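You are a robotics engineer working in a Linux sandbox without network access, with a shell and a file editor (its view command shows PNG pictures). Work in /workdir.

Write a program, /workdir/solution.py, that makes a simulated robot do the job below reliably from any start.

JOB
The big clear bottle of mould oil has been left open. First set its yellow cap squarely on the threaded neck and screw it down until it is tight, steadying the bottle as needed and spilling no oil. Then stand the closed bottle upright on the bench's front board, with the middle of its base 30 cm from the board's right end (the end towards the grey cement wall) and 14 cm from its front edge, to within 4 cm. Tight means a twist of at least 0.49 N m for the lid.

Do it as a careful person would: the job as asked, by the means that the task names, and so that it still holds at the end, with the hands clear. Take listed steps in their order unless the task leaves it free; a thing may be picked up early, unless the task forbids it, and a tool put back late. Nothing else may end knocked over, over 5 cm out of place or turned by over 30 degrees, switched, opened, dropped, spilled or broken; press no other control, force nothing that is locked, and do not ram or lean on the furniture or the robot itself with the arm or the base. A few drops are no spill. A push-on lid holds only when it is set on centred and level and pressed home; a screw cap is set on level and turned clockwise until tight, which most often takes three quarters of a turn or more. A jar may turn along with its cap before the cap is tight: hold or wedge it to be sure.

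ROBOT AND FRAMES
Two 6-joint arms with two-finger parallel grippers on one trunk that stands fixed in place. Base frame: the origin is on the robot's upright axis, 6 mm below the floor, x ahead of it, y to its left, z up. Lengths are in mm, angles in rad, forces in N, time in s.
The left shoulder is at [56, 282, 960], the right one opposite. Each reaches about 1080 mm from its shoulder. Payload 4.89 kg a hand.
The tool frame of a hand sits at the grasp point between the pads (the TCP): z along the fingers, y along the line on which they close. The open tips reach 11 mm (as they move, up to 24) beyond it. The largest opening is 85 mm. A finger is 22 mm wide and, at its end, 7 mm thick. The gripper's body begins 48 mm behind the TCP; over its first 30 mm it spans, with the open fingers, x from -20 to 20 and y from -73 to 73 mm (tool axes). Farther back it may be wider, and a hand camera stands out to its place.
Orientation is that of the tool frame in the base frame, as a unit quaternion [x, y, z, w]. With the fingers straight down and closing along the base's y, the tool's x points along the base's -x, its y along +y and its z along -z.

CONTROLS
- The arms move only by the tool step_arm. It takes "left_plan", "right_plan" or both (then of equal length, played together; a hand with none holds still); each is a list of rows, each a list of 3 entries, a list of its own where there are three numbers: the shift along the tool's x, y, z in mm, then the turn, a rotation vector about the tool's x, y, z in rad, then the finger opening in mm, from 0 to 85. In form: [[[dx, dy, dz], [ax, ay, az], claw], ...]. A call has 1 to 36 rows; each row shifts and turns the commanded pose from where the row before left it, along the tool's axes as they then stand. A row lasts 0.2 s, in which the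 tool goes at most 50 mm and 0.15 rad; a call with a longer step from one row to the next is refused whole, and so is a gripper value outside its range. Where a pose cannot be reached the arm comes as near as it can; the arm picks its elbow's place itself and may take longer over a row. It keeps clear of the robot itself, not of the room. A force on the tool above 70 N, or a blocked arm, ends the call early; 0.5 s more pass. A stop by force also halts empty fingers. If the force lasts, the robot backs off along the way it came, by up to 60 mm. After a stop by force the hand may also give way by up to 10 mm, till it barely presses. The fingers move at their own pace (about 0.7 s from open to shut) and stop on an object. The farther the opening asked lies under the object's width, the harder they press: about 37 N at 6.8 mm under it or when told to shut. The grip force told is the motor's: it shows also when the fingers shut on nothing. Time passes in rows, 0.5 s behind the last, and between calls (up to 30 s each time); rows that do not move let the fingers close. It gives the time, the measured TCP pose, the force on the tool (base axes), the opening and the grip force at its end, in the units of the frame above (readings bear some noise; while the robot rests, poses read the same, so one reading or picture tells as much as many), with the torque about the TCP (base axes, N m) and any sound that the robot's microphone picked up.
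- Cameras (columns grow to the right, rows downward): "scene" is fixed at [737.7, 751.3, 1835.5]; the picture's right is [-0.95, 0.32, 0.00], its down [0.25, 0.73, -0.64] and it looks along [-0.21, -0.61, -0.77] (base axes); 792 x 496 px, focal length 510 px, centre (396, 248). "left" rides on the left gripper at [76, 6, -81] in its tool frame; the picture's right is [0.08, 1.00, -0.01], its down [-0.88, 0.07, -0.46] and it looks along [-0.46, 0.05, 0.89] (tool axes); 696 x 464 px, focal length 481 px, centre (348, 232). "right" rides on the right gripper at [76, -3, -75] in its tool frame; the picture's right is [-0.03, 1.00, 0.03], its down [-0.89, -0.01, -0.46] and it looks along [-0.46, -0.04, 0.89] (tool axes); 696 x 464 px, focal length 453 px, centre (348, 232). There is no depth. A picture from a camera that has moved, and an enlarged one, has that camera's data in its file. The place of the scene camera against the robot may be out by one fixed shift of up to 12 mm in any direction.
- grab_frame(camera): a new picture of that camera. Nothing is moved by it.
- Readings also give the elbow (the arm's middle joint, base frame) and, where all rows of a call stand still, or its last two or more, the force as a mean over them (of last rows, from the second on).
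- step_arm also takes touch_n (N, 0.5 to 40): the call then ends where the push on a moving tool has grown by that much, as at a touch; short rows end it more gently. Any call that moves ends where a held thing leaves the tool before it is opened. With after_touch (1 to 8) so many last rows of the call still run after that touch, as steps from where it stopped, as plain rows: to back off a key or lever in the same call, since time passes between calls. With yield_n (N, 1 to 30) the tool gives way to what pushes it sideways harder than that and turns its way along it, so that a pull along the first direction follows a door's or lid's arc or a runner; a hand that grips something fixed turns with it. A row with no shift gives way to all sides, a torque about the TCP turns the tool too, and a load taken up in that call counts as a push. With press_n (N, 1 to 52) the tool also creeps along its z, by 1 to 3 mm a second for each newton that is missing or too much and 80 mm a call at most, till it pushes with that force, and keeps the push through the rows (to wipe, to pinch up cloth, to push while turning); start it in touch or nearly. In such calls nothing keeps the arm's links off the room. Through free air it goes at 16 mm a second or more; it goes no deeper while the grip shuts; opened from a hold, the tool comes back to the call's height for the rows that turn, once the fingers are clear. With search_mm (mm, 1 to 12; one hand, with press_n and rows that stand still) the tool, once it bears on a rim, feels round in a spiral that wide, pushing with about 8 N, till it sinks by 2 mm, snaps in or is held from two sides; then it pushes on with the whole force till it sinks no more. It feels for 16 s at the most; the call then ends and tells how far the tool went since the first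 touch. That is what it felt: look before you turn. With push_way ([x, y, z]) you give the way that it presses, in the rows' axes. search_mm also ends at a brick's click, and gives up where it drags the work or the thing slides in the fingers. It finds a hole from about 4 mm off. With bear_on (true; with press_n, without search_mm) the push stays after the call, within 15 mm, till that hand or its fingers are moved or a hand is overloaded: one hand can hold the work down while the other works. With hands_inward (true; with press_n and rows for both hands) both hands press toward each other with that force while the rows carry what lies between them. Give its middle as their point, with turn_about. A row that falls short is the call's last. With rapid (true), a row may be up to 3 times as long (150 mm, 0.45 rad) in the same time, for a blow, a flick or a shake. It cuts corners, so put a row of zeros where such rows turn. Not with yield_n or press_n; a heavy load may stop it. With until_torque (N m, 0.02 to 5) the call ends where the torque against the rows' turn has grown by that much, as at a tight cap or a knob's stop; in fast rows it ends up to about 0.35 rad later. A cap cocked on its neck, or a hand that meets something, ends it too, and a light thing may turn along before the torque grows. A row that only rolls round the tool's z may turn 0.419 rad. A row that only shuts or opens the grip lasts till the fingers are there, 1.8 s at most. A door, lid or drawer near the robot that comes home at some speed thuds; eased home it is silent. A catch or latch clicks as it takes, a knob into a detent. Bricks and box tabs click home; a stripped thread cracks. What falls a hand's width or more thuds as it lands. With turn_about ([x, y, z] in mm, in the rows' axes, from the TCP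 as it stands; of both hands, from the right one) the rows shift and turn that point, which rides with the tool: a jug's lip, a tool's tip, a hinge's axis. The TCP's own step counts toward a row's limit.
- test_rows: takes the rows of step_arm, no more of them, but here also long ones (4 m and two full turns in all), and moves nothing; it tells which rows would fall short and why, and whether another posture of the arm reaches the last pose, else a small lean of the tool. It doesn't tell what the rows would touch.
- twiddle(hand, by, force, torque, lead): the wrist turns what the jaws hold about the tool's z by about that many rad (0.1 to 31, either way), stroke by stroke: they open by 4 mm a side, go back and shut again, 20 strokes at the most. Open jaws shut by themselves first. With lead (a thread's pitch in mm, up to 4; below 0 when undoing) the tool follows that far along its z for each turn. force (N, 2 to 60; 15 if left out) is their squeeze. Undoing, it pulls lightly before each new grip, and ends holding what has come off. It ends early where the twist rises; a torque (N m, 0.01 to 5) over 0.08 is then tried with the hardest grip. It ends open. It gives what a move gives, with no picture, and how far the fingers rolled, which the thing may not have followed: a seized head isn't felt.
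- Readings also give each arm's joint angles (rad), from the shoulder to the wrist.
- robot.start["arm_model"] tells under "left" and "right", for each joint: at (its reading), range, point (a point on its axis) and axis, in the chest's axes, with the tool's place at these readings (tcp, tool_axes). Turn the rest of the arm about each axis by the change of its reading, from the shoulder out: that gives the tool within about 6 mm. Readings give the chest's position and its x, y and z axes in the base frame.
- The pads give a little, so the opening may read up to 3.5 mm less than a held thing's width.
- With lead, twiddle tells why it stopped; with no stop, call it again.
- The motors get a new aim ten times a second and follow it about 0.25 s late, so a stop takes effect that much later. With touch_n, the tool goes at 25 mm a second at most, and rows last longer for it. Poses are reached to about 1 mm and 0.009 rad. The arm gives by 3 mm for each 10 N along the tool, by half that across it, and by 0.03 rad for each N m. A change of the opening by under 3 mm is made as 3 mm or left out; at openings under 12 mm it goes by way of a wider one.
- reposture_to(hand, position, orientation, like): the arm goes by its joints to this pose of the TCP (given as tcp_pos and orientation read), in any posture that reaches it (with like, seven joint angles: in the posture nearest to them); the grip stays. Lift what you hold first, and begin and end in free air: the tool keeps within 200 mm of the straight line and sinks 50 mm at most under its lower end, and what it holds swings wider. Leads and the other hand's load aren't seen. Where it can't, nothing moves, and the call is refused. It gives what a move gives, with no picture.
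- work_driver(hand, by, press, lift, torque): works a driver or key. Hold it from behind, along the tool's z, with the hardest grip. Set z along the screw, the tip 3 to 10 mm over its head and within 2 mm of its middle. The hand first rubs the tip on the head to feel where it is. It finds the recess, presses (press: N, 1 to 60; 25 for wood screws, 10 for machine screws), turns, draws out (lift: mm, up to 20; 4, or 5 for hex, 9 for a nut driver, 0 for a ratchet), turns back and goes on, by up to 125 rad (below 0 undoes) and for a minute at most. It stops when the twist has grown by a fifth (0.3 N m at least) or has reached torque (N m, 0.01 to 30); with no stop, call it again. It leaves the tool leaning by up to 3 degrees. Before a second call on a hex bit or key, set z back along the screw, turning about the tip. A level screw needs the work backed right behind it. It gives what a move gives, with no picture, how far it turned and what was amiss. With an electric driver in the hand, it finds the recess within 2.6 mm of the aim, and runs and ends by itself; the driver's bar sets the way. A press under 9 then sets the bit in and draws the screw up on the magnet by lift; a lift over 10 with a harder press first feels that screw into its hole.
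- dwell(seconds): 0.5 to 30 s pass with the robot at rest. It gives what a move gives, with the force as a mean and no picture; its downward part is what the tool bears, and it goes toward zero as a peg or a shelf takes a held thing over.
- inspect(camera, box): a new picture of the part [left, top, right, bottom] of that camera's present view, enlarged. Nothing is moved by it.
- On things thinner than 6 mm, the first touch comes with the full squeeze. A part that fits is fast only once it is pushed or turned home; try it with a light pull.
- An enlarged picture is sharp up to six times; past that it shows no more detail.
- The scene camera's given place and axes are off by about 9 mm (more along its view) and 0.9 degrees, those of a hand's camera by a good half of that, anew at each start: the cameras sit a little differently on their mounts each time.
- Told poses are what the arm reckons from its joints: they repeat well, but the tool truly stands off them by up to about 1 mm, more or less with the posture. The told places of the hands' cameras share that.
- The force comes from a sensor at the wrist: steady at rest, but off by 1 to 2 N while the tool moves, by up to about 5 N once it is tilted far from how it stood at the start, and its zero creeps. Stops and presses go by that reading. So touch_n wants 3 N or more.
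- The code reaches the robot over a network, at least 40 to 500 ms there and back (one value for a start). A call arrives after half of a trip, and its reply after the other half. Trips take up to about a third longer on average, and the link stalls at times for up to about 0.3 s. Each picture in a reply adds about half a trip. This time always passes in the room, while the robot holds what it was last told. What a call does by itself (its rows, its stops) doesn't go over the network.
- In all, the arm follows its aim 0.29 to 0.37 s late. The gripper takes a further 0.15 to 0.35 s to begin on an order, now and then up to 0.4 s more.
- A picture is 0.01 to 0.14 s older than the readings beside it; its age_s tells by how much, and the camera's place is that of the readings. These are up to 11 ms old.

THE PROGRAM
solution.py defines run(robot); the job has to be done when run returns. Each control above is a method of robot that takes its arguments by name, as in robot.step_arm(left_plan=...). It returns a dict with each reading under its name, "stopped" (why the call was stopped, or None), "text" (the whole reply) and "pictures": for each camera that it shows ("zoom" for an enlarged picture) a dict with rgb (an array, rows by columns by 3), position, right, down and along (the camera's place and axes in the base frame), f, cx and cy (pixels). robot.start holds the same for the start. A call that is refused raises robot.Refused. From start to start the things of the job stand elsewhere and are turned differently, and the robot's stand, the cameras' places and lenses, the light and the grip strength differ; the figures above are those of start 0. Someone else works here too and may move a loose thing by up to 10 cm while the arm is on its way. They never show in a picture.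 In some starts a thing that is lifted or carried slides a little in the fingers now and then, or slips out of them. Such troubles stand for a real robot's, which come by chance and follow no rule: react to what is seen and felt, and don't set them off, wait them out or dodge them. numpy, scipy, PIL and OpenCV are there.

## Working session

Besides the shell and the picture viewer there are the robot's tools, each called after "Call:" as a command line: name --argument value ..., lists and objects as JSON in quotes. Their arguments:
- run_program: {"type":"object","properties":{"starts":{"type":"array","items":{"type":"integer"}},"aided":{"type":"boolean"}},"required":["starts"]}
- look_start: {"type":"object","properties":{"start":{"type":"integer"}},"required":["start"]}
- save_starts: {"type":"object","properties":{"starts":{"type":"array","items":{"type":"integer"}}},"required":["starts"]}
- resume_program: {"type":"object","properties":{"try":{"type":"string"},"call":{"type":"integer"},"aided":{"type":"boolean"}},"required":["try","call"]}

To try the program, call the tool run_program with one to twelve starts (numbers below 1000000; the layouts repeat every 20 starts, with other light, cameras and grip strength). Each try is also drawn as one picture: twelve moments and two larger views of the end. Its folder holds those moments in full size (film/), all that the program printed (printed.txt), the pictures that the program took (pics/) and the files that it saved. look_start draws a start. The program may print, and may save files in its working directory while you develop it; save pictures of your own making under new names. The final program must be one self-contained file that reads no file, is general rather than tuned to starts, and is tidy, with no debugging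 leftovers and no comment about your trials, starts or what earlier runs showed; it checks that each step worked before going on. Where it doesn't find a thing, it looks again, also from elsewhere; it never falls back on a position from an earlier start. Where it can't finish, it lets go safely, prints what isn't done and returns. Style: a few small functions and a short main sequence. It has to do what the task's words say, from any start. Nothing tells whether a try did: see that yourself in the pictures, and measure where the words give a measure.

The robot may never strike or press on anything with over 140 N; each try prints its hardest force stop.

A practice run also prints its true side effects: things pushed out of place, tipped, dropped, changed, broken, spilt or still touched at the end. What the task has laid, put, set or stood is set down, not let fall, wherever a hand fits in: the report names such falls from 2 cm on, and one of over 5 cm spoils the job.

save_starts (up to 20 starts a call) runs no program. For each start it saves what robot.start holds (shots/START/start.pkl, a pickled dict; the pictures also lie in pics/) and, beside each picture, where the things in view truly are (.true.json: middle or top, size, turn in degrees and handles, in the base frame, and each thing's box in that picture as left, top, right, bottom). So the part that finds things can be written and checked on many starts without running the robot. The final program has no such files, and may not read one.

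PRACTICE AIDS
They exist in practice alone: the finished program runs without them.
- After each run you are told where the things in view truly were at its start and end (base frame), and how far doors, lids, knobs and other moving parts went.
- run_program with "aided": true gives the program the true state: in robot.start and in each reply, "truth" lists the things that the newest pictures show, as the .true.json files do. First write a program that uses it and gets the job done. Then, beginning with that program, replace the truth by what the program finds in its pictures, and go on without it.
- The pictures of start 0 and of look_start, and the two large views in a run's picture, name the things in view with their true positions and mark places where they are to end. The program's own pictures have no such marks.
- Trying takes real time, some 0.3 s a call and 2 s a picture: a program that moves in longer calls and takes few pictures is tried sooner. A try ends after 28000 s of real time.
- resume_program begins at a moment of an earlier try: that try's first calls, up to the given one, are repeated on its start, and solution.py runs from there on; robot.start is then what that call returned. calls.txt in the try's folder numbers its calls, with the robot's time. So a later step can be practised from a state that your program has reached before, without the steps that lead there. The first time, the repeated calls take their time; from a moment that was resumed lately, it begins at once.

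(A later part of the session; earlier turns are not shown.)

```bash
cd /workdir && cat dev/core.py
```

```text
"""Screw the yellow cap tight on the oil bottle, then stand the bottle at its place on the front board.

The left hand fits the cap and brings the bottle to where both hands reach it. There the right hand
steadies it for the final twist, and then takes it to its place. Units are mm, rad, N and N m.
"""
from dataclasses import dataclass, field, replace

import cv2
import numpy as np
from numpy.linalg import norm
from scipy.ndimage import gaussian_filter1d, map_coordinates, uniform_filter1d
from scipy.optimize import least_squares
from scipy.spatial.transform import Rotation

FROM_END, FROM_FRONT = 300.0, 140.0
TIGHT = 0.8            # twist to reach, with a margin over the 0.49 N m asked for
OPEN, LOOSE, SHUT = 85.0, 54.0, 0.0
TIPS = 20.4            # how far the loosely opened fingers reach beyond the TCP
HOVER, HOLD = 110.0, 27.0    # TCP above the ring, to look at the bottle's top and to grip it
RADIUS = 19.8          # rough radius of the cap and of the yellow ring on the neck

# Proportions, in radii. The clear bottle is found by its ring, which a closed cap joins in one cylinder.
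SPAN = {"ring": (-0.01, 0.01), "cap": (-0.49, 0.49), "closed": (-0.01, 1.2)}
RING_TO_MOUTH, RING_TO_BASE = 1.02, 14.0

UP, STILL = np.array([0.0, 0.0, 1.0]), (np.zeros(3), np.zeros(3))
WAYS = np.array([[np.cos(angle), np.sin(angle)] for angle in np.radians(np.arange(0, 360, 2))])


class Trouble(Exception):
    """A step could not be completed."""


def unit(vectors):
    return vectors / norm(vectors, axis=-1, keepdims=True)


def across(axis):
    return np.linalg.svd([axis])[2][1:]


def at_height(point, z):
    return np.array([point[0], point[1], z], float)


def apart(a, b):
    return norm(a[:2] - b[:2])


def down(yaw=0.0):
    """Fingers straight down; at yaw 0 the camera is on the robot's side."""
    return Rotation.from_rotvec(UP * yaw) * Rotation.from_quat([0, 1, 0, 0])


# ---------------------------------------------------------------- seeing

@dataclass
class View:
    """A hand camera's picture; `mount` corrects the camera's told place and axes, in the tool frame."""
    picture: dict
    yellow: np.ndarray
    tool: Rotation
    mount: np.ndarray

    def __post_init__(self):
        told = self.picture
        self.rgb, self.f, self.centre = told["rgb"], told["f"], np.array([told["cx"], told["cy"]]) - 0.5
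        self.place = told["position"] + self.tool.apply(self.mount[:3])
        tilt = Rotation.from_rotvec(self.tool.apply(self.mount[3:]) / 600)
        self.axes = tilt.as_matrix() @ np.c_[told["right"], told["down"], told["along"]]

    def project(self, points):
        local = (points - self.place) @ self.axes
        return self.f * local[..., :2] / local[..., 2:] + self.centre

    def rays(self, pixels):
        return unit((pixels - self.centre) / self.f @ self.axes[:, :2].T + self.axes[:, 2])

    def shows(self, pixels):
        return ((pixels > 4) & (pixels < np.array(self.yellow.shape[::-1]) - 5)).all(-1)


@dataclass(eq=False)
class Thing:
    """A yellow cylinder of one of the kinds in SPAN, with the edge pixels that it was last seen by."""
    kind: str
    pos: np.ndarray
    radius: float = RADIUS
    axis: np.ndarray = field(default_factory=UP.copy)
    view: View = None
    pixels: np.ndarray = None
    score: float = 0.0

    def rims(self):
        rim, (low, high) = WAYS[::2] @ across(self.axis), SPAN[self.kind]
        return self.pos + self.radius * np.r_[rim + low * self.axis, 0.98 * rim + high * self.axis]

    def misfit(self):
        """How far each edge pixel lies outside the silhouette."""
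        return (self.pixels @ WAYS.T - (self.view.project(self.rims()) @ WAYS.T).max(0)).max(1)


def sample(image, pixels):
    return map_coordinates(image, [pixels[..., 1], pixels[..., 0]], order=1, mode="nearest")


def outline_of(pixels):
    """Evenly spaced points on the convex hull of the pixels, and the outward normals there."""
    hull = cv2.convexHull(pixels.astype(np.float32))[:, 0]
    hull = np.r_[hull, hull[:1]]
    run_up = np.r_[0, np.cumsum(norm(np.diff(hull, axis=0), axis=1))]
    spaced = np.linspace(0, run_up[-1], 120, endpoint=False)
    points = np.c_[np.interp(spaced, run_up, hull[:, 0]), np.interp(spaced, run_up, hull[:, 1])]
    return points, unit(np.roll(points, -2, 0) - np.roll(points, 2, 0))[:, ::-1] * [1, -1]


def contrast(view, kind, points, normals):
    """How much yellower most of an outline is inside than outside; a ring also has to be hollow."""
    seen = view.shows(points)
    step = normals * max(np.ptp(points, axis=0).mean() * 0.03, 1.5)
    red, green = (np.median(sample(view.rgb[..., plane], points - step)) for plane in (0, 1))
    if seen.mean() < 0.5 or green < 0.46 * red:
        return 0.0
    inner, outer, core = (sample(view.yellow, at) for at in
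                          (points - step, points + 2 * step, (points + points.mean(0)) / 2))
    gain = inner - np.maximum(outer, core) if kind == "ring" else np.minimum(inner, core) - outer
    return np.percentile(gain[seen], 25)


def edge_pixels(view, points, normals, reach):
    """The sharpest colour edge near where the yellow ends, along each normal."""
    steps = np.arange(-reach, reach, 0.25)
    lines = points[:, None] + normals[:, None] * steps[:, None]
    slopes = [gaussian_filter1d(sample(plane.astype(np.float32), lines), 2.5, order=1, mode="nearest")
              for plane in (view.yellow, *cv2.split(view.rgb))]
    near = np.exp(-(steps - steps[slopes[0].argmin(1), None]) ** 2 / 8)
    found = lines[np.arange(len(lines)), (near * np.square(slopes[1:]).sum(0)).argmax(1)]
    return found[view.shows(found) & view.shows(points)]


def fitted(thing, shifts=3, tilts=0):
    """Shift the thing along the first `shifts` base axes, and tilt it if asked, to match its pixels."""
    def moved(x):
        axis = unit(thing.axis + x[shifts:] @ across(thing.axis)[:tilts] / 30)
        return replace(thing, pos=thing.pos + x[:shifts] @ np.eye(3)[:shifts], axis=axis)

    return moved(least_squares(lambda x: moved(x).misfit(), np.zeros(shifts + tilts), x_scale=5.0,
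                               loss="cauchy", f_scale=0.7, max_nfev=25).x)


def refined(view, thing, tilts=0):
    """Snap a rough guess to the picture's edges, and score the match."""
    for share in (0.08, 0.02, 0.0):
        points, normals = outline_of(view.project(thing.rims()))
        pixels = edge_pixels(view, points, normals, 3 + share * min(np.ptp(points, axis=0).mean(), 300))
        if len(pixels) < 40:
            return replace(thing, score=0.0)
        thing = fitted(replace(thing, view=view, pixels=pixels), tilts=tilts)
    stands_out = contrast(view, thing.kind, *outline_of(view.project(thing.rims())))
    return replace(thing, score=(np.abs(thing.misfit()) < 1.2).mean() * np.tanh(stands_out / 0.07))


def guesses(view, kind, radius):
    """Rough places, judged by size, of the yellow patches that look most like that kind of thing."""
    size, operation, levels = ((25, cv2.MORPH_TOPHAT, np.geomspace(0.04, 0.3, 8)) if kind == "ring"
                               else (11, cv2.MORPH_OPEN, np.geomspace(0.1, 0.7, 12)))
    image = cv2.morphologyEx(view.yellow, operation, cv2.getStructuringElement(cv2.MORPH_ELLIPSE, (size, size)))
    outlines = []
    for level in levels:
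        for contour in cv2.findContours(np.uint8(image > level), cv2.RETR_LIST, cv2.CHAIN_APPROX_NONE)[0]:
            narrow, wide = sorted(cv2.minAreaRect(contour)[1])
            if narrow > 14 and wide < min(2.3 * narrow, 300):
                outlines.append(outline_of(contour[:, 0]))
    for points, normals in sorted(outlines, key=lambda outline: -contrast(view, kind, *outline))[:5]:
        if contrast(view, kind, points, normals) > 0.01:
            rays = view.rays(points)
            way = unit(rays.mean(0))
            pos = view.place + way * radius * 1.1 / norm(rays - way, axis=1).mean()
            yield fitted(Thing(kind, pos, radius, view=view, pixels=points[view.shows(points)]))


def best_of(things):
    things = list(things) #D
    note("cands", [(t.kind, t.pos.round(1), round(t.score, 2)) for t in sorted(things, key=lambda t: -t.score)[:1]]) #D
    return max((thing for thing in things if thing.score > 0.45), key=lambda thing: thing.score, default=None)


def spot(view, kind, radius=RADIUS, height=None):
    """The best match for that kind of thing, or None. Its size has to agree with its height, if known."""
    things = (refined(view, guess) for guess in guesses(view, kind, radius))
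    best = best_of(thing for thing in things if view.shows(view.project(thing.rims())).mean() > 0.75
                   and (height is None or abs(thing.pos[2] - height) < 20 + 0.12 * (view.place[2] - height)))
    if not best or height is None:
        return best
    way = best.pos - view.place
    return fitted(replace(best, pos=view.place + way * (height - view.place[2]) / way[2]), shifts=2)


def board_corner(view, height):
    """The board's front right corner and its axes: where two long bright edges meet at a right angle."""
    light = np.log(cv2.GaussianBlur(view.rgb[..., 0].astype(np.float32), (0, 0), 1.0) + 10)
    middle = view.place + view.axes[:, 2] * (height - view.place[2]) / view.axes[2, 2]
    grid = np.stack(np.mgrid[-400:400:2, -400:400:2], -1)
    found, least = None, 0.75
    for heading in np.radians(np.arange(-20, 20, 0.5)):
        axes = Rotation.from_rotvec(UP * heading).as_matrix().T[:2]
        points = middle + grid @ axes
        plan = cv2.remap(light, view.project(points).astype(np.float32), None, cv2.INTER_LINEAR, borderValue=np.nan)
        front, end = (uniform_filter1d(np.tanh(np.nan_to_num(rise) / 0.05), 111, 1 - way, mode="constant", origin=-55)
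                      for way, rise in enumerate(np.gradient(plan)))
        score = front.clip(0) * end.clip(0)
        if score.max() > least:
            found, least = (points.reshape(-1, 3)[score.argmax()], axes), score.max()
    note("corner", found, least) #D
    return found


# ---------------------------------------------------------------- moving

class Arm:
    """One arm with its gripper and hand camera. Both arms share the newest `readings`."""

    def __init__(self, robot, side, readings):
        self.robot, self.side, self.readings = robot, side, readings
        self.claw, self.aim, self.clear = OPEN, down(), 0.0
        self.mount, self.surveys = np.zeros(6), {}

    def read(self, name):
        return np.array(self.readings[f"{self.side}_{name}"], float)

    @property
    def pos(self):
        return self.read("tcp_pos")

    @property
    def rot(self):
        return Rotation.from_quat(self.read("orientation"))

    @property
    def roll(self):
        """The wrist's angle; it falls as the hand turns clockwise."""
        return self.read("joint angles")[-1]

    @property
    def holding(self):
        return self.claw == SHUT and self.read("grip_width") > 15

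    def step(self, rows, **options):
        """Play (shift, turn) rows; returns why the arm stopped early, if it did."""
        for first in range(0, len(rows), 36):
            plan = [[shift.tolist(), turn.tolist(), self.claw] for shift, turn in rows[first:first + 36]]
            self.readings.update(self.robot.step_arm(**{f"{self.side}_plan": plan}, **options))
            if self.readings["stopped"]:
                break
        return self.readings["stopped"]

    def go(self, pos, rot=None, pace=40.0, **options):
        """Move straight to a pose at up to `pace` mm a row, easing fast moves in and out, then settle."""
        self.aim = self.aim if rot is None else rot
        start, shift, turn = self.rot, pos - self.pos, (self.rot.inv() * self.aim).as_rotvec()
        eased = pace > 5
        count = int(max(norm(shift) / pace, norm(turn) / 0.14) * (1.5 if eased else 1)) + 1
        shares = np.linspace(0, 1, count + 1)
        shares = shares ** 2 * (3 - 2 * shares) if eased else shares
        rows = [((start * Rotation.from_rotvec(turn * a)).inv().apply(shift * (b - a)), turn * (b - a))
                for a, b in zip(shares, shares[1:])]
        return self.step(rows + [STILL] * 3, **options)

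    def travel(self, pos, rot=None):
        """Go through free air; below the `clear` height, up first and down last."""
        level = min(max(self.pos[2], pos[2]), self.clear)
        legs = [(at_height(end, max(end[2], level)), turn) for end, turn in ((self.pos, None), (pos, rot))]
        for point, turn in legs + [(pos, None)]:
            if norm(point - self.pos) > 3 or (turn is not None and (turn * self.rot.inv()).magnitude() > 0.03):
                if self.go(point, turn) and self.claw != SHUT:
                    raise Trouble(f"the {self.side} arm was stopped on its way")

    def turn(self, angle, pace, **options):
        """Turn clockwise about the vertical at `pace` rad a row."""
        count = int(abs(angle) / pace) + 1
        stopped = self.step([(np.zeros(3), self.aim.inv().apply(-UP * angle / count))] * count + [STILL] * 3, **options)
        self.aim = Rotation.from_rotvec((self.rot * self.aim.inv()).as_rotvec() * UP) * self.aim
        return stopped

    def grip(self, claw):
        self.claw = claw
        self.step([STILL] * 3)
        return self.holding

    def look(self):
        picture = self.robot.grab_frame(camera=self.side)["pictures"][self.side]
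        _, green, blue = cv2.split(cv2.GaussianBlur(picture["rgb"].astype(np.float32), (0, 0), 1.0))
        return View(picture, (green - blue) / (green + blue + 12), self.rot, self.mount)

    def calibrate(self, thing, sights, height=None):
        """Fit the camera's mount and all surveyed things to their sights; False if the sights disagree.

        Looking straight down cannot tell the camera's own height: that needs a thing's known `height`.
        """
        surveys = dict(self.surveys)
        surveys[thing] = surveys.pop(thing, []) + [replace(s, pixels=s.pixels[np.abs(s.misfit()) < 1.5]) for s in sights]

        def unpack(x):
            return [[replace(sight, view=replace(sight.view, mount=x[:6]), pos=shape[:3], radius=shape[3])
                     for sight in group] for group, shape in zip(surveys.values(), x[6:].reshape(-1, 4))]

        def misfit(x):
            level = x[2] - self.mount[2] if height is None else x[-2] - height
            return np.concatenate([0.3 * x[:6], [10 * level]] + [s.misfit() for group in unpack(x) for s in group])

        guess = np.concatenate([self.mount] + [[*group[0].pos, group[0].radius] for group in surveys.values()])
        best = least_squares(misfit, guess, max_nfev=30).x
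        note("calib", best[:6].round(1), best[-4:].round(1), np.round([np.abs(s.misfit()).mean() for g in unpack(best) for s in g], 2)) #D
        if max(np.abs(sight.misfit()).mean() for sight in unpack(best)[-1]) > 1.5 or np.abs(best[:6]).max() > 30:
            return False
        thing.pos, self.mount = surveys[thing][0].pos, best[:6]
        for (known, before), after in zip(surveys.items(), unpack(best)):
            known.pos, known.radius = known.pos + after[0].pos - before[0].pos, after[0].radius
            self.surveys[known] = after
        return True


# ---------------------------------------------------------------- finding things

def search(arm, kind, vantages, radius=RADIUS, height=None):
    """Look from one place after another until the thing shows."""
    for vantage in vantages:
        arm.travel(vantage, down())
        thing = spot(arm.look(), kind, radius, height)
        if thing:
            return thing
    raise Trouble(f"the {'cap' if kind == 'cap' else 'bottle'} was not found")


def find_again(arm, thing):
    """Hover above a thing seen before and update its place, following it if it has been moved."""
    offsets = [(0, 0, HOVER), (-70, 0, 200), (-110, 100, 220), (-110, -100, 220)]
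    for _ in range(4):
        seen = search(arm, thing.kind, thing.pos + offsets, thing.radius, thing.pos[2])
        thing.pos, thing.view = seen.pos, seen.view
        if norm(thing.pos + offsets[0] - arm.pos) < 25:
            return
    raise Trouble(f"the {arm.side} hand cannot get above the {'cap' if thing.kind == 'cap' else 'bottle'}")


def survey(arm, thing, low, height=None):
    """Measure a thing from far and near and from three sides, which also calibrates the hand's camera."""
    stations = ((-50, 0, low + 85), 0), ((0, 0, low), 1.5), ((0, 0, low), -1.5), ((0, 0, low + 15), 0)
    for _ in range(4):
        sights = []
        for offset, yaw in stations:
            arm.travel(thing.pos + offset, down(yaw))
            sight = spot(arm.look(), thing.kind, thing.radius, thing.pos[2])
            if not sight or apart(sight.pos, thing.pos) > 40:
                break
            sights.append(fitted(sight))
            thing.pos = sights[0].pos
        if len(sights) == len(stations) and arm.calibrate(thing, sights, height):
            return
        find_again(arm, thing)
    raise Trouble("the pictures do not agree on where things are")


def find_bottle(arm):
    places = (560, 500), (480, 650), (620, 300), (450, 400), (560, 50)
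    arm.go(at_height(arm.pos, 1350))
    bottle = search(arm, "ring", [at_height(place, 1350) for place in places])
    bottle = search(arm, "ring", bottle.pos + [(-50, 0, 170), (-110, 100, 220), (-110, -100, 220)])
    survey(arm, bottle, 85)
    return bottle


def board_height(bottle):
    return bottle.pos[2] - RING_TO_BASE * bottle.radius


def find_goal(arm, bottle):
    """Where the bottle's base is to stand."""
    for place in (490, -540), (400, -500), (580, -580), (480, -380):
        arm.travel(at_height(place, board_height(bottle) + 450), down())
        found = board_corner(arm.look(), board_height(bottle))
        if found:
            corner, axes = found
            note("goal", corner + [FROM_FRONT, FROM_END] @ axes) #D
            return corner + [FROM_FRONT, FROM_END] @ axes
    raise Trouble("the board's right front corner was not found")


# ---------------------------------------------------------------- the cap

def pick_cap(arm, bottle):
    """Grip the cap as deeply as the board allows; returns it, or None if that failed."""
    vantages = [(x, y, bottle.pos[2] + HOVER) for y in (80, 330, -150, 580) for x in (560, 680, 440)]
    cap = search(arm, "cap", np.array(vantages), bottle.radius, board_height(bottle) + 10)
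    survey(arm, cap, 55)
    arm.grip(LOOSE)
    arm.go(cap.pos + 25 * UP, pace=4, touch_n=4) or arm.go(cap.pos - 10 * UP, pace=1.5, touch_n=4)
    felt = arm.pos[2] - TIPS + SPAN["cap"][1] * cap.radius
    arm.go(at_height(cap.pos, arm.pos[2] + 3))
    sight = best_of([refined(arm.look(), cap)])
    if sight and apart(sight.pos, cap.pos) < 4 and arm.calibrate(cap, [sight], felt) and arm.grip(SHUT):
        return cap
    return None


def bring_cap(arm, bottle):
    """Carry the cap above the bottle, staying as low as the wrist's clearance from the bottle allows."""
    way, distance = unit(at_height(arm.pos - bottle.pos, 0)), apart(arm.pos, bottle.pos)
    low, high = arm.pos[2], bottle.pos[2] + HOVER
    for gap, z in (distance, low + 25), (300, low + 25), (300, low + 110), (170, low + 110), (170, high), (0, high):
        if arm.holding:
            arm.go(at_height(bottle.pos + way * min(gap, distance), z), pace=20)
    return arm.holding


def cap_in_hand(arm, view, cap):
    """The held cap as the view shows it, also when it has slid in the fingers."""
    level = max((refined(view, replace(cap, pos=arm.pos - depth * UP)) for depth in range(-5, 35, 6)),
                key=lambda thing: thing.score)
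    leaning = refined(view, level, tilts=2)
    note("lean", np.degrees(leaning.axis[:2]).round(1), round(leaning.score, 2), round(level.score, 2), (level.pos - arm.pos).round(1)) #D
    return best_of([leaning if norm(leaning.axis[:2]) > 0.06 and leaning.score > level.score + 0.08 else level])


def seat_cap(arm, bottle, cap):
    """Lower the cap with a light touch until it slips over the neck instead of meeting the rim."""
    for nudge in [(0, 0), (0, 0), *WAYS[::45] * 0.8, *WAYS[22::45] * 1.4]:
        find_again(arm, bottle)
        held = arm.holding and cap_in_hand(arm, bottle.view, cap)
        if not held:
            return False
        lip = arm.rot.inv().apply(held.pos + SPAN["cap"][0] * held.radius * held.axis - arm.pos)
        level = Rotation.from_rotvec(np.cross(held.axis, UP)) * down()
        mouth = bottle.pos + [*nudge, RING_TO_MOUTH * bottle.radius]
        for gap, pace in (12, 5), (3, 2), (-18, 1):
            if arm.go(mouth + gap * UP - level.apply(lip), level, pace, touch_n=3):
                break
            note("hover", (arm.pos + arm.rot.apply(lip) - mouth).round(1)) #D
        note("SEAT", np.round(nudge, 1), "lip", lip.round(1), "at", (arm.pos + arm.rot.apply(lip) - mouth).round(1)) #D
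        if arm.holding and arm.pos[2] + arm.rot.apply(lip)[2] < mouth[2] - 5:
            arm.turn(arm.roll + 2.9, 0.15, press_n=8, until_torque=0.3, turn_about=lip.tolist())
            return True
        arm.go(arm.pos + 10 * UP, pace=2)
    return False


def grip_top(arm, bottle):
    """With the open hand above or around the bottle's top, grip it."""
    upright = down(np.arctan2(*-arm.rot.apply([1, 0, 0])[1::-1]))
    return not arm.go(bottle.pos + HOLD * UP, upright, pace=5, touch_n=5) and arm.grip(SHUT)


def run_down(arm, bottle):
    """Turn the seated cap on until it is snug; the free bottle then turns along."""
    for _ in range(2):
        arm.go(arm.pos + 2 * UP)
        arm.grip(LOOSE)
        arm.turn(arm.roll - 2.8, 0.3)
        if grip_top(arm, bottle) and arm.turn(5.7, 0.18, press_n=8, until_torque=0.3):
            break
    arm.go(arm.pos + 2 * UP)
    arm.grip(OPEN)


def close_bottle(arm, bottle):
    for _ in range(5):
        cap = pick_cap(arm, bottle)
        if cap and bring_cap(arm, bottle) and seat_cap(arm, bottle, cap):
            run_down(arm, bottle)
            bottle.kind = "closed"
            return
        note("RETRY CAP") #D
        let_go(arm)
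    raise Trouble("the cap could not be set on the neck")


# ---------------------------------------------------------------- the bottle

def let_go(arm):
    """Lower what the hand holds until it rests, then open."""
    if arm.holding:
        arm.go(arm.pos - 60 * UP, pace=1, touch_n=4)
    arm.grip(OPEN)


def haul(arm, target, unloaded):
    """Lift the gripped bottle just clear of the board and move it on for as long as its weight is felt."""
    start = arm.pos + 16 * UP
    for point in np.linspace(start, at_height(target, start[2]), int(apart(start, target) / 70) + 2):
        stopped = arm.go(point, pace=12)
        note("load", unloaded - arm.read("ft_force")[2]) #D
        if stopped or unloaded - arm.read("ft_force")[2] < 1.5:
            break


def carry(arm, bottle, target):
    """Stand the bottle at the target, with a fresh grip whenever it has slid."""
    for _ in range(8):
        find_again(arm, bottle)
        if apart(bottle.pos, target) < 10:
            return
        unloaded = arm.read("ft_force")[2]
        if grip_top(arm, bottle):
            haul(arm, target, unloaded)
        let_go(arm)
        bottle.pos = at_height(arm.pos, bottle.pos[2])
    raise Trouble("the bottle could not be carried")


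def twist_tight(arm):
    """Turn the gripped cap in small steps until it resists with the full twist."""
    for _ in range(45):
        if arm.read("ft_torque")[2] > TIGHT or arm.roll < -2.7:
            break
        arm.turn(0.05, 0.02)
    note("TWIST", arm.read("ft_torque")[2]) #D
    return arm.read("ft_torque")[2] > TIGHT


def tighten(turner, holder, bottle):
    """Twist the cap tight while the other hand holds the bottle's shoulder."""
    sideways = Rotation.from_euler("yz", [-70, 45], degrees=True) * down()
    way = sideways.apply(UP)
    for _ in range(4):
        find_again(turner, bottle)
        turner.go(turner.pos, down(-0.6))
        if not grip_top(turner, bottle):
            continue
        shoulder = bottle.pos - 15 * UP - 6 * way
        holder.travel(shoulder - 130 * way, sideways)
        steady = not holder.go(shoulder, pace=5, touch_n=8) and holder.grip(SHUT)
        tight = steady and twist_tight(turner)
        holder.grip(OPEN)
        holder.go(shoulder - 130 * way)
        let_go(turner)
        if tight:
            return
    raise Trouble("the cap did not get tight")


def park(arm):
    arm.travel(np.array([430, 430 if arm.side == "left" else -430, 1280]), down())


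def run(robot):
    robot = Spy(robot) #D
    readings = dict(robot.start)
    left, right = Arm(robot, "left", readings), Arm(robot, "right", readings)
    undone = "the cap is not tight and the bottle is not at its place"
    try:
        park(right)
        bottle = find_bottle(left)
        left.clear = right.clear = bottle.pos[2] + HOVER
        goal = find_goal(right, bottle)
        close_bottle(left, bottle)
        between = goal + (bottle.pos - goal) * goal[1] / (goal[1] - bottle.pos[1])
        carry(left, bottle, between)
        tighten(left, right, bottle)
        undone = "the bottle is not at its place"
        park(left)
        find_again(right, bottle)
        survey(right, bottle, 85, bottle.pos[2])
        carry(right, bottle, find_goal(right, bottle))
        print("The cap is tight and the bottle stands at its place.")
    except (Trouble, robot.Refused) as trouble:
        print(f"Not done: {undone}, because {trouble}.")
        for arm in right, left:
            let_go(arm)
```

```bash
cd /workdir && ls; ls dev; cat dev/build.py dev/ed.py dev/spy.py dev/sm.py dev/lg.sh dev/replay.py; ls runs 2>/dev/null | tail -30
```

```text
dev
pics
runs
shots
solution.py
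start0
S.pkl
a.png
b.png
build.py
core.py
data.py
ed.py
lg.sh
lib0.py
m_left.png
m_right.png
m_scene.png
mont.py
replay.py
sm.py
spy.py
t1.py
t2.py
t3.py
t4.py
t5.py
t6.py
t7.py
vis.py
import sys
s=open('/workdir/dev/core.py').read()
if 'debug' in sys.argv: s+=open('/workdir/dev/spy.py').read()
else: s=''.join(l for l in s.splitlines(True) if not l.rstrip().endswith('#D'))
for a in sys.argv[1:]:
    if a.endswith('.py'): s+='\n'+open(a).read()
compile(s,'solution.py','exec')
open('/workdir/solution.py','w').write(s)
class Ed:
    def __init__(s,f='/workdir/dev/core.py'): s.f=f; s.s=open(f).read()
    def __call__(s,a,b):
        assert s.s.count(a)==1,(s.s.count(a),a); s.s=s.s.replace(a,b)
    def between(s,a,b,new):
        i=s.s.index(a); j=s.s.index(b,i+1) if b else len(s.s); s.s=s.s[:i]+new+s.s[j:]
    def save(s): open(s.f,'w').write(s.s)


np.set_printoptions(precision=2, suppress=True, linewidth=250)
def note(*a):
    with open("log.txt", "a") as f: print("   #", *a, file=f)
class Spy:
    def __init__(s, robot):
        s.r = robot; s.start = robot.start; s.Refused = robot.Refused; s.n = 0
    def __getattr__(s, name):
        def call(**k):
            r = getattr(s.r, name)(**k); s.n += 1
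            o = f"{s.n} {name[:5]}"
            for h in ("left", "right"):
                if h + "_plan" in k or k.get("hand") == h:
                    R = Rotation.from_quat(r[h + "_orientation"]); p = k.get(h + "_plan", [[0, 0, 0]])
                    o += f" {h[0]} t{r['clock']} n{len(p)} {r[h+'_tcp_pos']} z{R.apply(UP)[:2].round(2)} q{r[h+'_joint angles'][-1]:.2f} F{r[h+'_ft_force']} T{r[h+'_ft_torque'][2]} w{r[h+'_grip_width']}/{r[h+'_finger_force']}"
            o += " " + " ".join(f"{a[:5]}={b}" for a, b in k.items() if not a.endswith("plan") and a != "turn_about")
            o += " " + " | ".join(l[:110] for l in r["text"].split("\n") if any(w in l for w in ("stopped", "heard", "reach")))
            if name == "grab_frame":
                o += " ".join(f"{t['name'][:3]} {t.get('centre', t.get('top'))} y{t['yaw']} t{t.get('tilt')} {t.get('foot_top_z', t['size'])}" for t in r.get("truth", []))
            with open("log.txt", "a") as f: print(o.replace(".0,", ",").replace(", ", ","), file=f)
            return r
        return call
import sys,re,glob,numpy as np
for d in sorted(glob.glob(f'/workdir/runs/{sys.argv[1]}_start*'),key=lambda d:int(d.split('start')[1])):
    L=open(d+'/log.txt').read().split('\n');T='\n'.join(L)
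    o=d.split('start')[1]+': '
    o+='seat '+','.join(l.split()[-1].strip('[]') or l.split()[-2] for l in L if 'SEAT' in l)
    lips=[np.array(re.search(r'lip \[(.*?)\]',l)[1].split(),float) for l in L if 'SEAT' in l]
    if lips: o+=f' lip {lips[-1]}'
    o+=' tw '+','.join(l.split()[-1] for l in L if 'TWIST' in l)
    ld=[float(l.split()[-1]) for l in L if '# load' in l]
    if ld: o+=f' load {np.median(ld):.1f} low {[round(x,1) for x in ld if x<1.9]}'
    for k in ('RETRY','left the tool','heard','out of reach'):
        if k in T: o+=f' {k}x{T.count(k)}'
    B=re.findall(r'oil \[(.*?)\] y\S+ t(\S+) \[(.*?)\]',T);C=re.findall(r'lid \[(.*?)\] y\S+ t(\S+)',T);R=re.findall(r'rig \[(.*?)\] y(\S+) tNone \[(.*?),',T)
    f=lambda s:np.array(s.split(','),float)
    if B and R:
        a=np.radians(float(R[0][1])+90);k=float(R[0][2])/400;u=np.array([np.cos(a),np.sin(a)]);v=np.array([-u[1],u[0]])
        g=f(R[0][0])[:2]+u*140*(1-k)+v*(300-270*k)
        o+=f' goalerr {np.linalg.norm(f(B[-1][0])[:2]-g):.0f} maxtilt {max(int(b[1]) for b in B)}'
        if C: o+=f' lid {C[-1]}'
    o+=' | '+open(d+'/printed.txt').read().strip().split('because')[-1][:22 if 'is tight and' in open(d+'/printed.txt').read() else 70]
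    print(o)
#!/bin/bash
sed 's/stopped in row/stop/; s/the force on the tool changed.*/touch/; s/ (left hand)//; s/rig \[[^]]*\] y[^ ]* tNone \[[^]]*\]//; s/fro \[.*//; s/camer=//; s/step_ //; s/np.float64//; s/array//g; s/\.0\b//g; s/the torque against.*/torque/' /workdir/runs/$1/log.txt | cut -c1-${2:-170}
import sys,glob,json,re,cv2,numpy as np
sys.path.insert(0,'/workdir')
import solution; from solution import *
solution.note=lambda *a:None
from mont import mont
def shots(d):
    d='/workdir/runs/'+d if not d.startswith('/') else d
    P=[p for p in sorted(glob.glob(d+'/pics/*.png')) if not p.split('/')[-1].startswith('000')]
    L=open(d+'/log.txt').read().split('\n');out=[];mount={'left':np.zeros(6),'right':np.zeros(6)};tcp={};w={}
    f=lambda s:np.array(s.split(','),float)
    for l in L:
        m=re.match(r'\d+ step_ (.) t\S+ n\d+ \[(.*?)\].* w([\d.]+)/',l)
        if m: tcp[m[1]]=f(m[2]);w[m[1]]=float(m[3])
        if 'grab_' in l:
            side=re.search(r'camer=(\w+)',l)[1]
            T={k:(f(c),int(t)) for k,c,t in re.findall(r'(oil|lid) \[(.*?)\] y\S+ t(\d+)',l)}
            out.append(dict(file=P[len(out)],side=side,mount=mount.get(side),tcp=tcp.get(side[0]),w=w.get(side[0]),T=T,notes=[],n=int(l.split()[0])))
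        elif '# calib' in l: mount[out[-1]['side']]=np.array(re.search(r'\[(.*?)\]',l)[1].split(),float)
        elif '#' in l and out: out[-1]['notes'].append(l)
    return out
def view(s,rot=None):
    p=json.load(open(s['file'][:-3]+'json'));p['rgb']=np.ascontiguousarray(cv2.imread(s['file'])[...,::-1])
    _,g,b=cv2.split(cv2.GaussianBlur(p['rgb'].astype(np.float32),(0,0),1.))
    return View(p,(g-b)/(g+b+12),down() if rot is None else rot,s['mount'])
def draw(t,k=2.4):
    im=cv2.resize(np.ascontiguousarray(t.view.rgb[...,::-1]),None,fx=2,fy=2)
    for p in t.view.project(t.rims()): cv2.circle(im,tuple(np.round(p*2+.5).astype(int).tolist()),0,(255,255,255),-1)
    for p,m in zip(t.pixels,t.misfit()): cv2.circle(im,tuple(np.round(p*2+.5).astype(int).tolist()),1,(0,255,0) if abs(m)<1.2 else (255,0,255),-1)
    h=int(np.ptp(t.pixels,axis=0).max()*k)
    return cv2.getRectSubPix(im,(h,h),tuple((t.pixels.mean(0)*2).tolist()))
014_start26
014_start28
014_start30
014_start32
014_start33
014_start34
015_start23
015_start35
015_start36
015_start37
015_start38
015_start39
015_start40
015_start41
015_start42
015_start43
015_start44
015_start45
016_start46
016_start47
016_start48
016_start49
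016_start50
016_start51
016_start52
016_start53
016_start54
016_start55
016_start56
016_start57
```

View /workdir/start0/pics/000_scene.png

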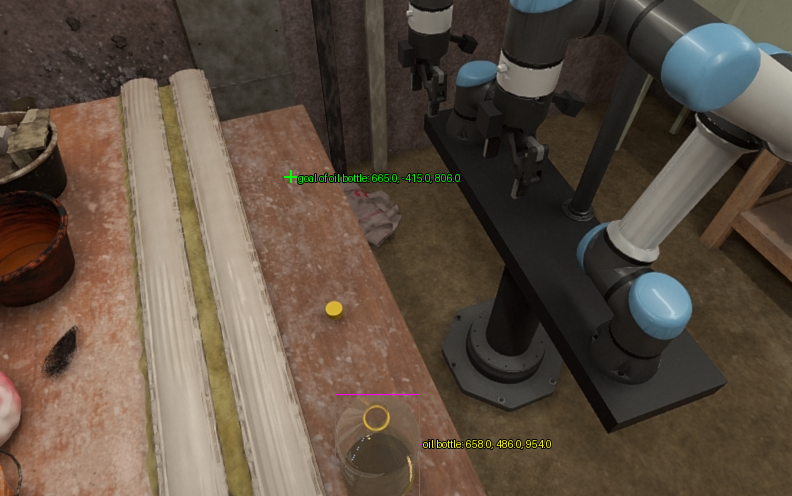

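```bash
cd /workdir && ls runs/016_start54 runs/016_start54/pics | head -80; bash dev/lg.sh 016_start54 200 | sed -n 40,110p; cat dev/t6.py dev/t7.py dev/mont.py
```

```text
runs/016_start54:
calls.txt
film
film.png
log.txt
pics
printed.txt
solution.py

runs/016_start54/pics:
000_left.json
000_left.png
000_right.json
000_right.png
000_scene.json
000_scene.png
005_left.json
005_left.png
008_left.json
008_left.png
009_left.json
009_left.png
012_left.json
012_left.png
015_left.json
015_left.png
018_left.json
018_left.png
020_right.json
020_right.png
024_left.json
024_left.png
028_left.json
028_left.png
032_left.json
032_left.png
035_left.json
035_left.png
039_left.json
039_left.png
045_left.json
045_left.png
058_left.json
058_left.png
062_left.json
062_left.png
065_left.json
065_left.png
069_left.json
069_left.png
   # cands [('cap', ([604.4, 100.5, 826.1]), (0.97))]
27 l t71.1 n4 [604.5,100.5,897] z[0. 0.] q-1.18 F[0,-0.1,0] T-0.01 w85.2/0  
28 l t75.8 n19 [604.4,100.4,897] z[0. 0.] q0.31 F[0.2,-0.6,-0.3] T-0.01 w85.2/0.1  
29 grab_ left oil [661,452,967] y121 t0 [822,1112]  lid [605,100,832] y-98 t0 [822,842] 
   # cands [('cap', ([604.4, 100.4, 826.4]), (0.97))]
   # calib [-1.9  1.2 -0.  -4.6 -0.3  0.8] [604.4 100.4 824.4  19.5] [0.21 0.2  0.16 0.24 0.26 0.29 0.24 0.34]
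30 l t78.6 n3 [604.4,100.4,897] z[0. 0.] q0.31 F[0.2,-0.2,0] T0 w54.4/0  
31 l t82.5 n15 [604.4,100.4,848.6] z[-0.01 -0.01] q0.32 F[0.2,-0.4,0] T0.02 w54.4/0.1 touch=4 
32 l t84.7 n26 [604.5,100.5,841.5] z[-0.01 -0.  ] q0.32 F[0,-0.6,0.3] T-0.01 w54.4/0.5 touch=4 stop 7: touch
33 l t86.4 n4 [604,100.4,844.8] z[0. 0.] q0.32 F[-0.2,0,-0.3] T-0.01 w54.4/0  
34 grab_ left oil [661,452,967] y121 t0 [822,1112]  lid [605,100,832] y-98 t0 [822,842] 
   # cands [('cap', ([604.3, 100.1, 824.6]), (0.91))]
   # calib [-2.2  1.4 -5.7 -2.3 -0.4 -2.3] [604.4 100.4 830.6  19.4] [0.23 0.22 0.15 0.22 0.27 0.33 0.29 0.35 0.38]
35 l t89.1 n3 [604,100.4,844.8] z[0. 0.] q0.32 F[-0.3,0.2,-0.2] T-0.01 w38/37.5  
36 l t91 n5 [604.3,100.6,869.8] z[0. 0.] q0.32 F[0.2,-0.1,-1.1] T-0.03 w38/37.3  
37 l t93.5 n8 [612.8,156,869.4] z[0. 0.] q0.23 F[-0.8,-0.7,-0.6] T0 w38/37.5  
38 l t96.5 n10 [613,157.3,955.1] z[-0.   -0.01] q0.22 F[0.2,-0.2,-0.1] T-0.02 w38/37  
39 l t99 n13 [633,279.9,955.9] z[-0.01  0.  ] q0.01 F[-0.4,-0.5,0.2] T0 w18/2.3  stop 10: the held thing left the tool; the commanded pose is now the measured one
40 l t104.3 n22 [632.8,284.8,1200.5] z[-0.  0.] q0.00 F[-0.2,-0.1,-0.5] T-0.02 w0/27  
   # RETRY CAP
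41 l t106.8 n3 [632.8,284.8,1200.5] z[-0.  0.] q0.00 F[-0.4,0,-0.4] T-0.02 w85.2/0  
42 l t110.1 n12 [560.2,80,1200.2] z[ 0. -0.] q0.37 F[-0.5,0.2,-0.4] T-0.01 w85.2/0.1  
43 grab_ left oil [661,452,967] y121 t0 [822,1112] 
   # cands [('cap', ([650. , 374.5, 818.2]), (0.58))]
44 l t114.8 n14 [597.2,367.6,1196.4] z[ 0.01 -0.  ] q-0.15 F[-0.2,0,-0.4] T-0.03 w85.2/0  
45 l t118.1 n12 [594.6,368.5,969.4] z[-0.  0.] q-0.15 F[-0.7,0.7,-0.7] T0.05 w85.2/0  
46 grab_ left oil [669,456,968] y119 t1 [822,1113]  lid [642,360,841] y124 t90 [815,868] 
   # cands [('cap', ([651.7, 359.6, 822.7]), (0.36))]
47 l t120.9 n5 [646.4,367.2,970.1] z[0. 0.] q-0.14 F[-1.8,-0.3,0.5] T0.05 w85.2/0.1  
48 l t122.8 n5 [644.9,367.9,939.1] z[-0. -0.] q-0.14 F[-1.1,-0.4,0.8] T0.09 w85.2/0.3  
49 grab_ left oil [717,471,975] y125 t15 [815,1135]  lid [642,360,841] y124 t90 [815,868] 
   # cands [('cap', ([647.9, 361.7, 828.7]), (0.16))]
50 l t126 n7 [645.6,368.5,1028.7] z[-0. -0.] q-0.14 F[-0.7,-1.1,-0.4] T-0.02 w85.2/0  
51 l t128.1 n6 [575.7,366.9,1028.9] z[0. 0.] q-0.16 F[0,-1,0.3] T0 w85.2/0  
52 grab_ left oil [685,460,967] y121 t0 [822,1112]  lid [642,360,841] y124 t90 [815,868] 
   # cands [('cap', ([649.8, 358.8, 821.1]), (0.55))]
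53 l t131.2 n6 [645.6,359.4,1029.3] z[0.   0.01] q-0.13 F[-2,-1.9,2.2] T0.06 w85.2/0.1  
54 l t132.6 n7 [645.3,359.9,1010.5] z[-0.  0.] q-0.13 F[-0.6,-0.6,0.3] T-0.01 w85.2/0.1  stop 3: the force on the tool passed its limit at 70 N (the readings are from after the 
55 r t134 n3 [490.3,-539.7,1266.9] z[0. 0.] q-0.58 F[0.7,0,0] T0 w85.2/0  
56 l t135.5 n3 [645.8,360.3,1010.4] z[-0.  0.] q-0.13 F[-0.4,-0.3,-0.6] T0 w85.2/0  
from replay import *
import time
I=[];lab=[]
for d in sorted(glob.glob('/workdir/runs/01[234]_*')):
    for s in shots(d):
        if any('lean' in n for n in s['notes']):
            v=view(s);r=float(re.findall(r'calib \[.*?\] \[(.*?)\]',open(d+'/log.txt').read())[2].split()[-1]);t=time.time()
            C=[refined(v,Thing('cap',s['tcp']-z*UP,r)) for z in (-5,3,13,22,31)]
            b=max(C,key=lambda c:c.score);l=refined(v,b,tilts=2)
            print(d[-11:],[round(float(c.score),2) for c in C],(b.pos-s['T']['lid'][0]).round(1),s['T']['lid'][1],'|',round(l.score,2),np.degrees(l.axis[:2]).round(1),round(time.time()-t,1))
            I.append(draw(b));lab.append(d[-11:])
mont([i for i,l in zip(I,lab) if l[-2:] in('23','t5','28')][:6],6,310,'a.png')
from replay import *
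def ratio(cap):
    top=cap.pos+SPAN['cap'][1]*cap.radius*UP
    rim,face=(sample(cap.view.rgb[...,:2].sum(-1,dtype=float),cap.view.project(top+k*cap.radius*WAYS@across(UP))) for k in (0.92,0.72))
    return np.median(rim/(face+1))
U=[];Z=[]
for d in sorted(glob.glob('/workdir/runs/01[456]_*')):
    S=shots(d);T=open(d+'/log.txt').read();r=float(re.findall(r'calib \[.*?\] \[(.*?)\]',T)[2].split()[-1]);n=0
    b0=S[0]['T']['oil'][0]
    for s in S:
        if any('lean' in x for x in s['notes']):
            if norm(s['T']['oil'][0]-b0)>4: print('MOVED',d,b0,s['T']['oil'])
            break
    for s in S:
        if s['side']=='left' and 'lid' in s['T'] and s['w']>80 and s['T']['lid'][0][2]<900 and s['tcp'][2]<1020:
            t=s['T']['lid'][1];n+=1
            if t==0 and n not in(1,4) or n>9: continue
            v=view(s);G=list(guesses(v,'cap',r));c=max((refined(v,g) for g in G),key=lambda c:c.score)
            l=max((refined(v,fitted(replace(G[0],axis=np.r_[w,0]),tilts=2),2) for w in WAYS[:90:23]),key=lambda c:c.score)
            if t==0: U.append((ratio(c),c.score,l.score-c.score))
            else: print(d[-7:],t,round(s['tcp'][2]-s['T']['lid'][0][2]),round(ratio(c),2),round(c.score,2),round(l.score,2),l.axis.round(2),(l.pos-s['T']['lid'][0]).round(1))
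    z=[(float(re.search(r'array\(\[(.*?)\]',s['notes'][0])[1].split(',')[2])-(s['T']['lid'][0][2]-0.7*r)) for s in S if s['side']=='left' and 'closed' in s['notes'][0] and 'lid' in s['T']]
    if z: Z.append(z[0])
U=np.array(U);print('upright',U.min(0),U.max(0),len(U));print('closed z',np.sort(Z).round(1))
import cv2,sys,numpy as np
def mont(ims,cols,w,out,labels=None):
    L=[]
    for k,i in enumerate(ims):
        if isinstance(i,str): i=cv2.imread(i)
        h=int(i.shape[0]*w/i.shape[1]); i=cv2.resize(i,(w,h),interpolation=cv2.INTER_AREA if w<i.shape[1] else cv2.INTER_CUBIC)
        cv2.putText(i,str(labels[k] if labels else k),(4,16),0,.55,(0,255,0),1)
        L.append(i)
    h=max(i.shape[0] for i in L)
    L=[np.pad(i,((0,h-i.shape[0]),(0,0),(0,0))) for i in L]
    while len(L)%cols: L.append(L[0]*0)
    cv2.imwrite(out,np.vstack([np.hstack(L[r:r+cols]) for r in range(0,len(L),cols)]))
if __name__=='__main__':
    mont(sys.argv[4:],int(sys.argv[2]),int(sys.argv[3]),sys.argv[1],[s.split('/')[-1] for s in sys.argv[4:]])
```

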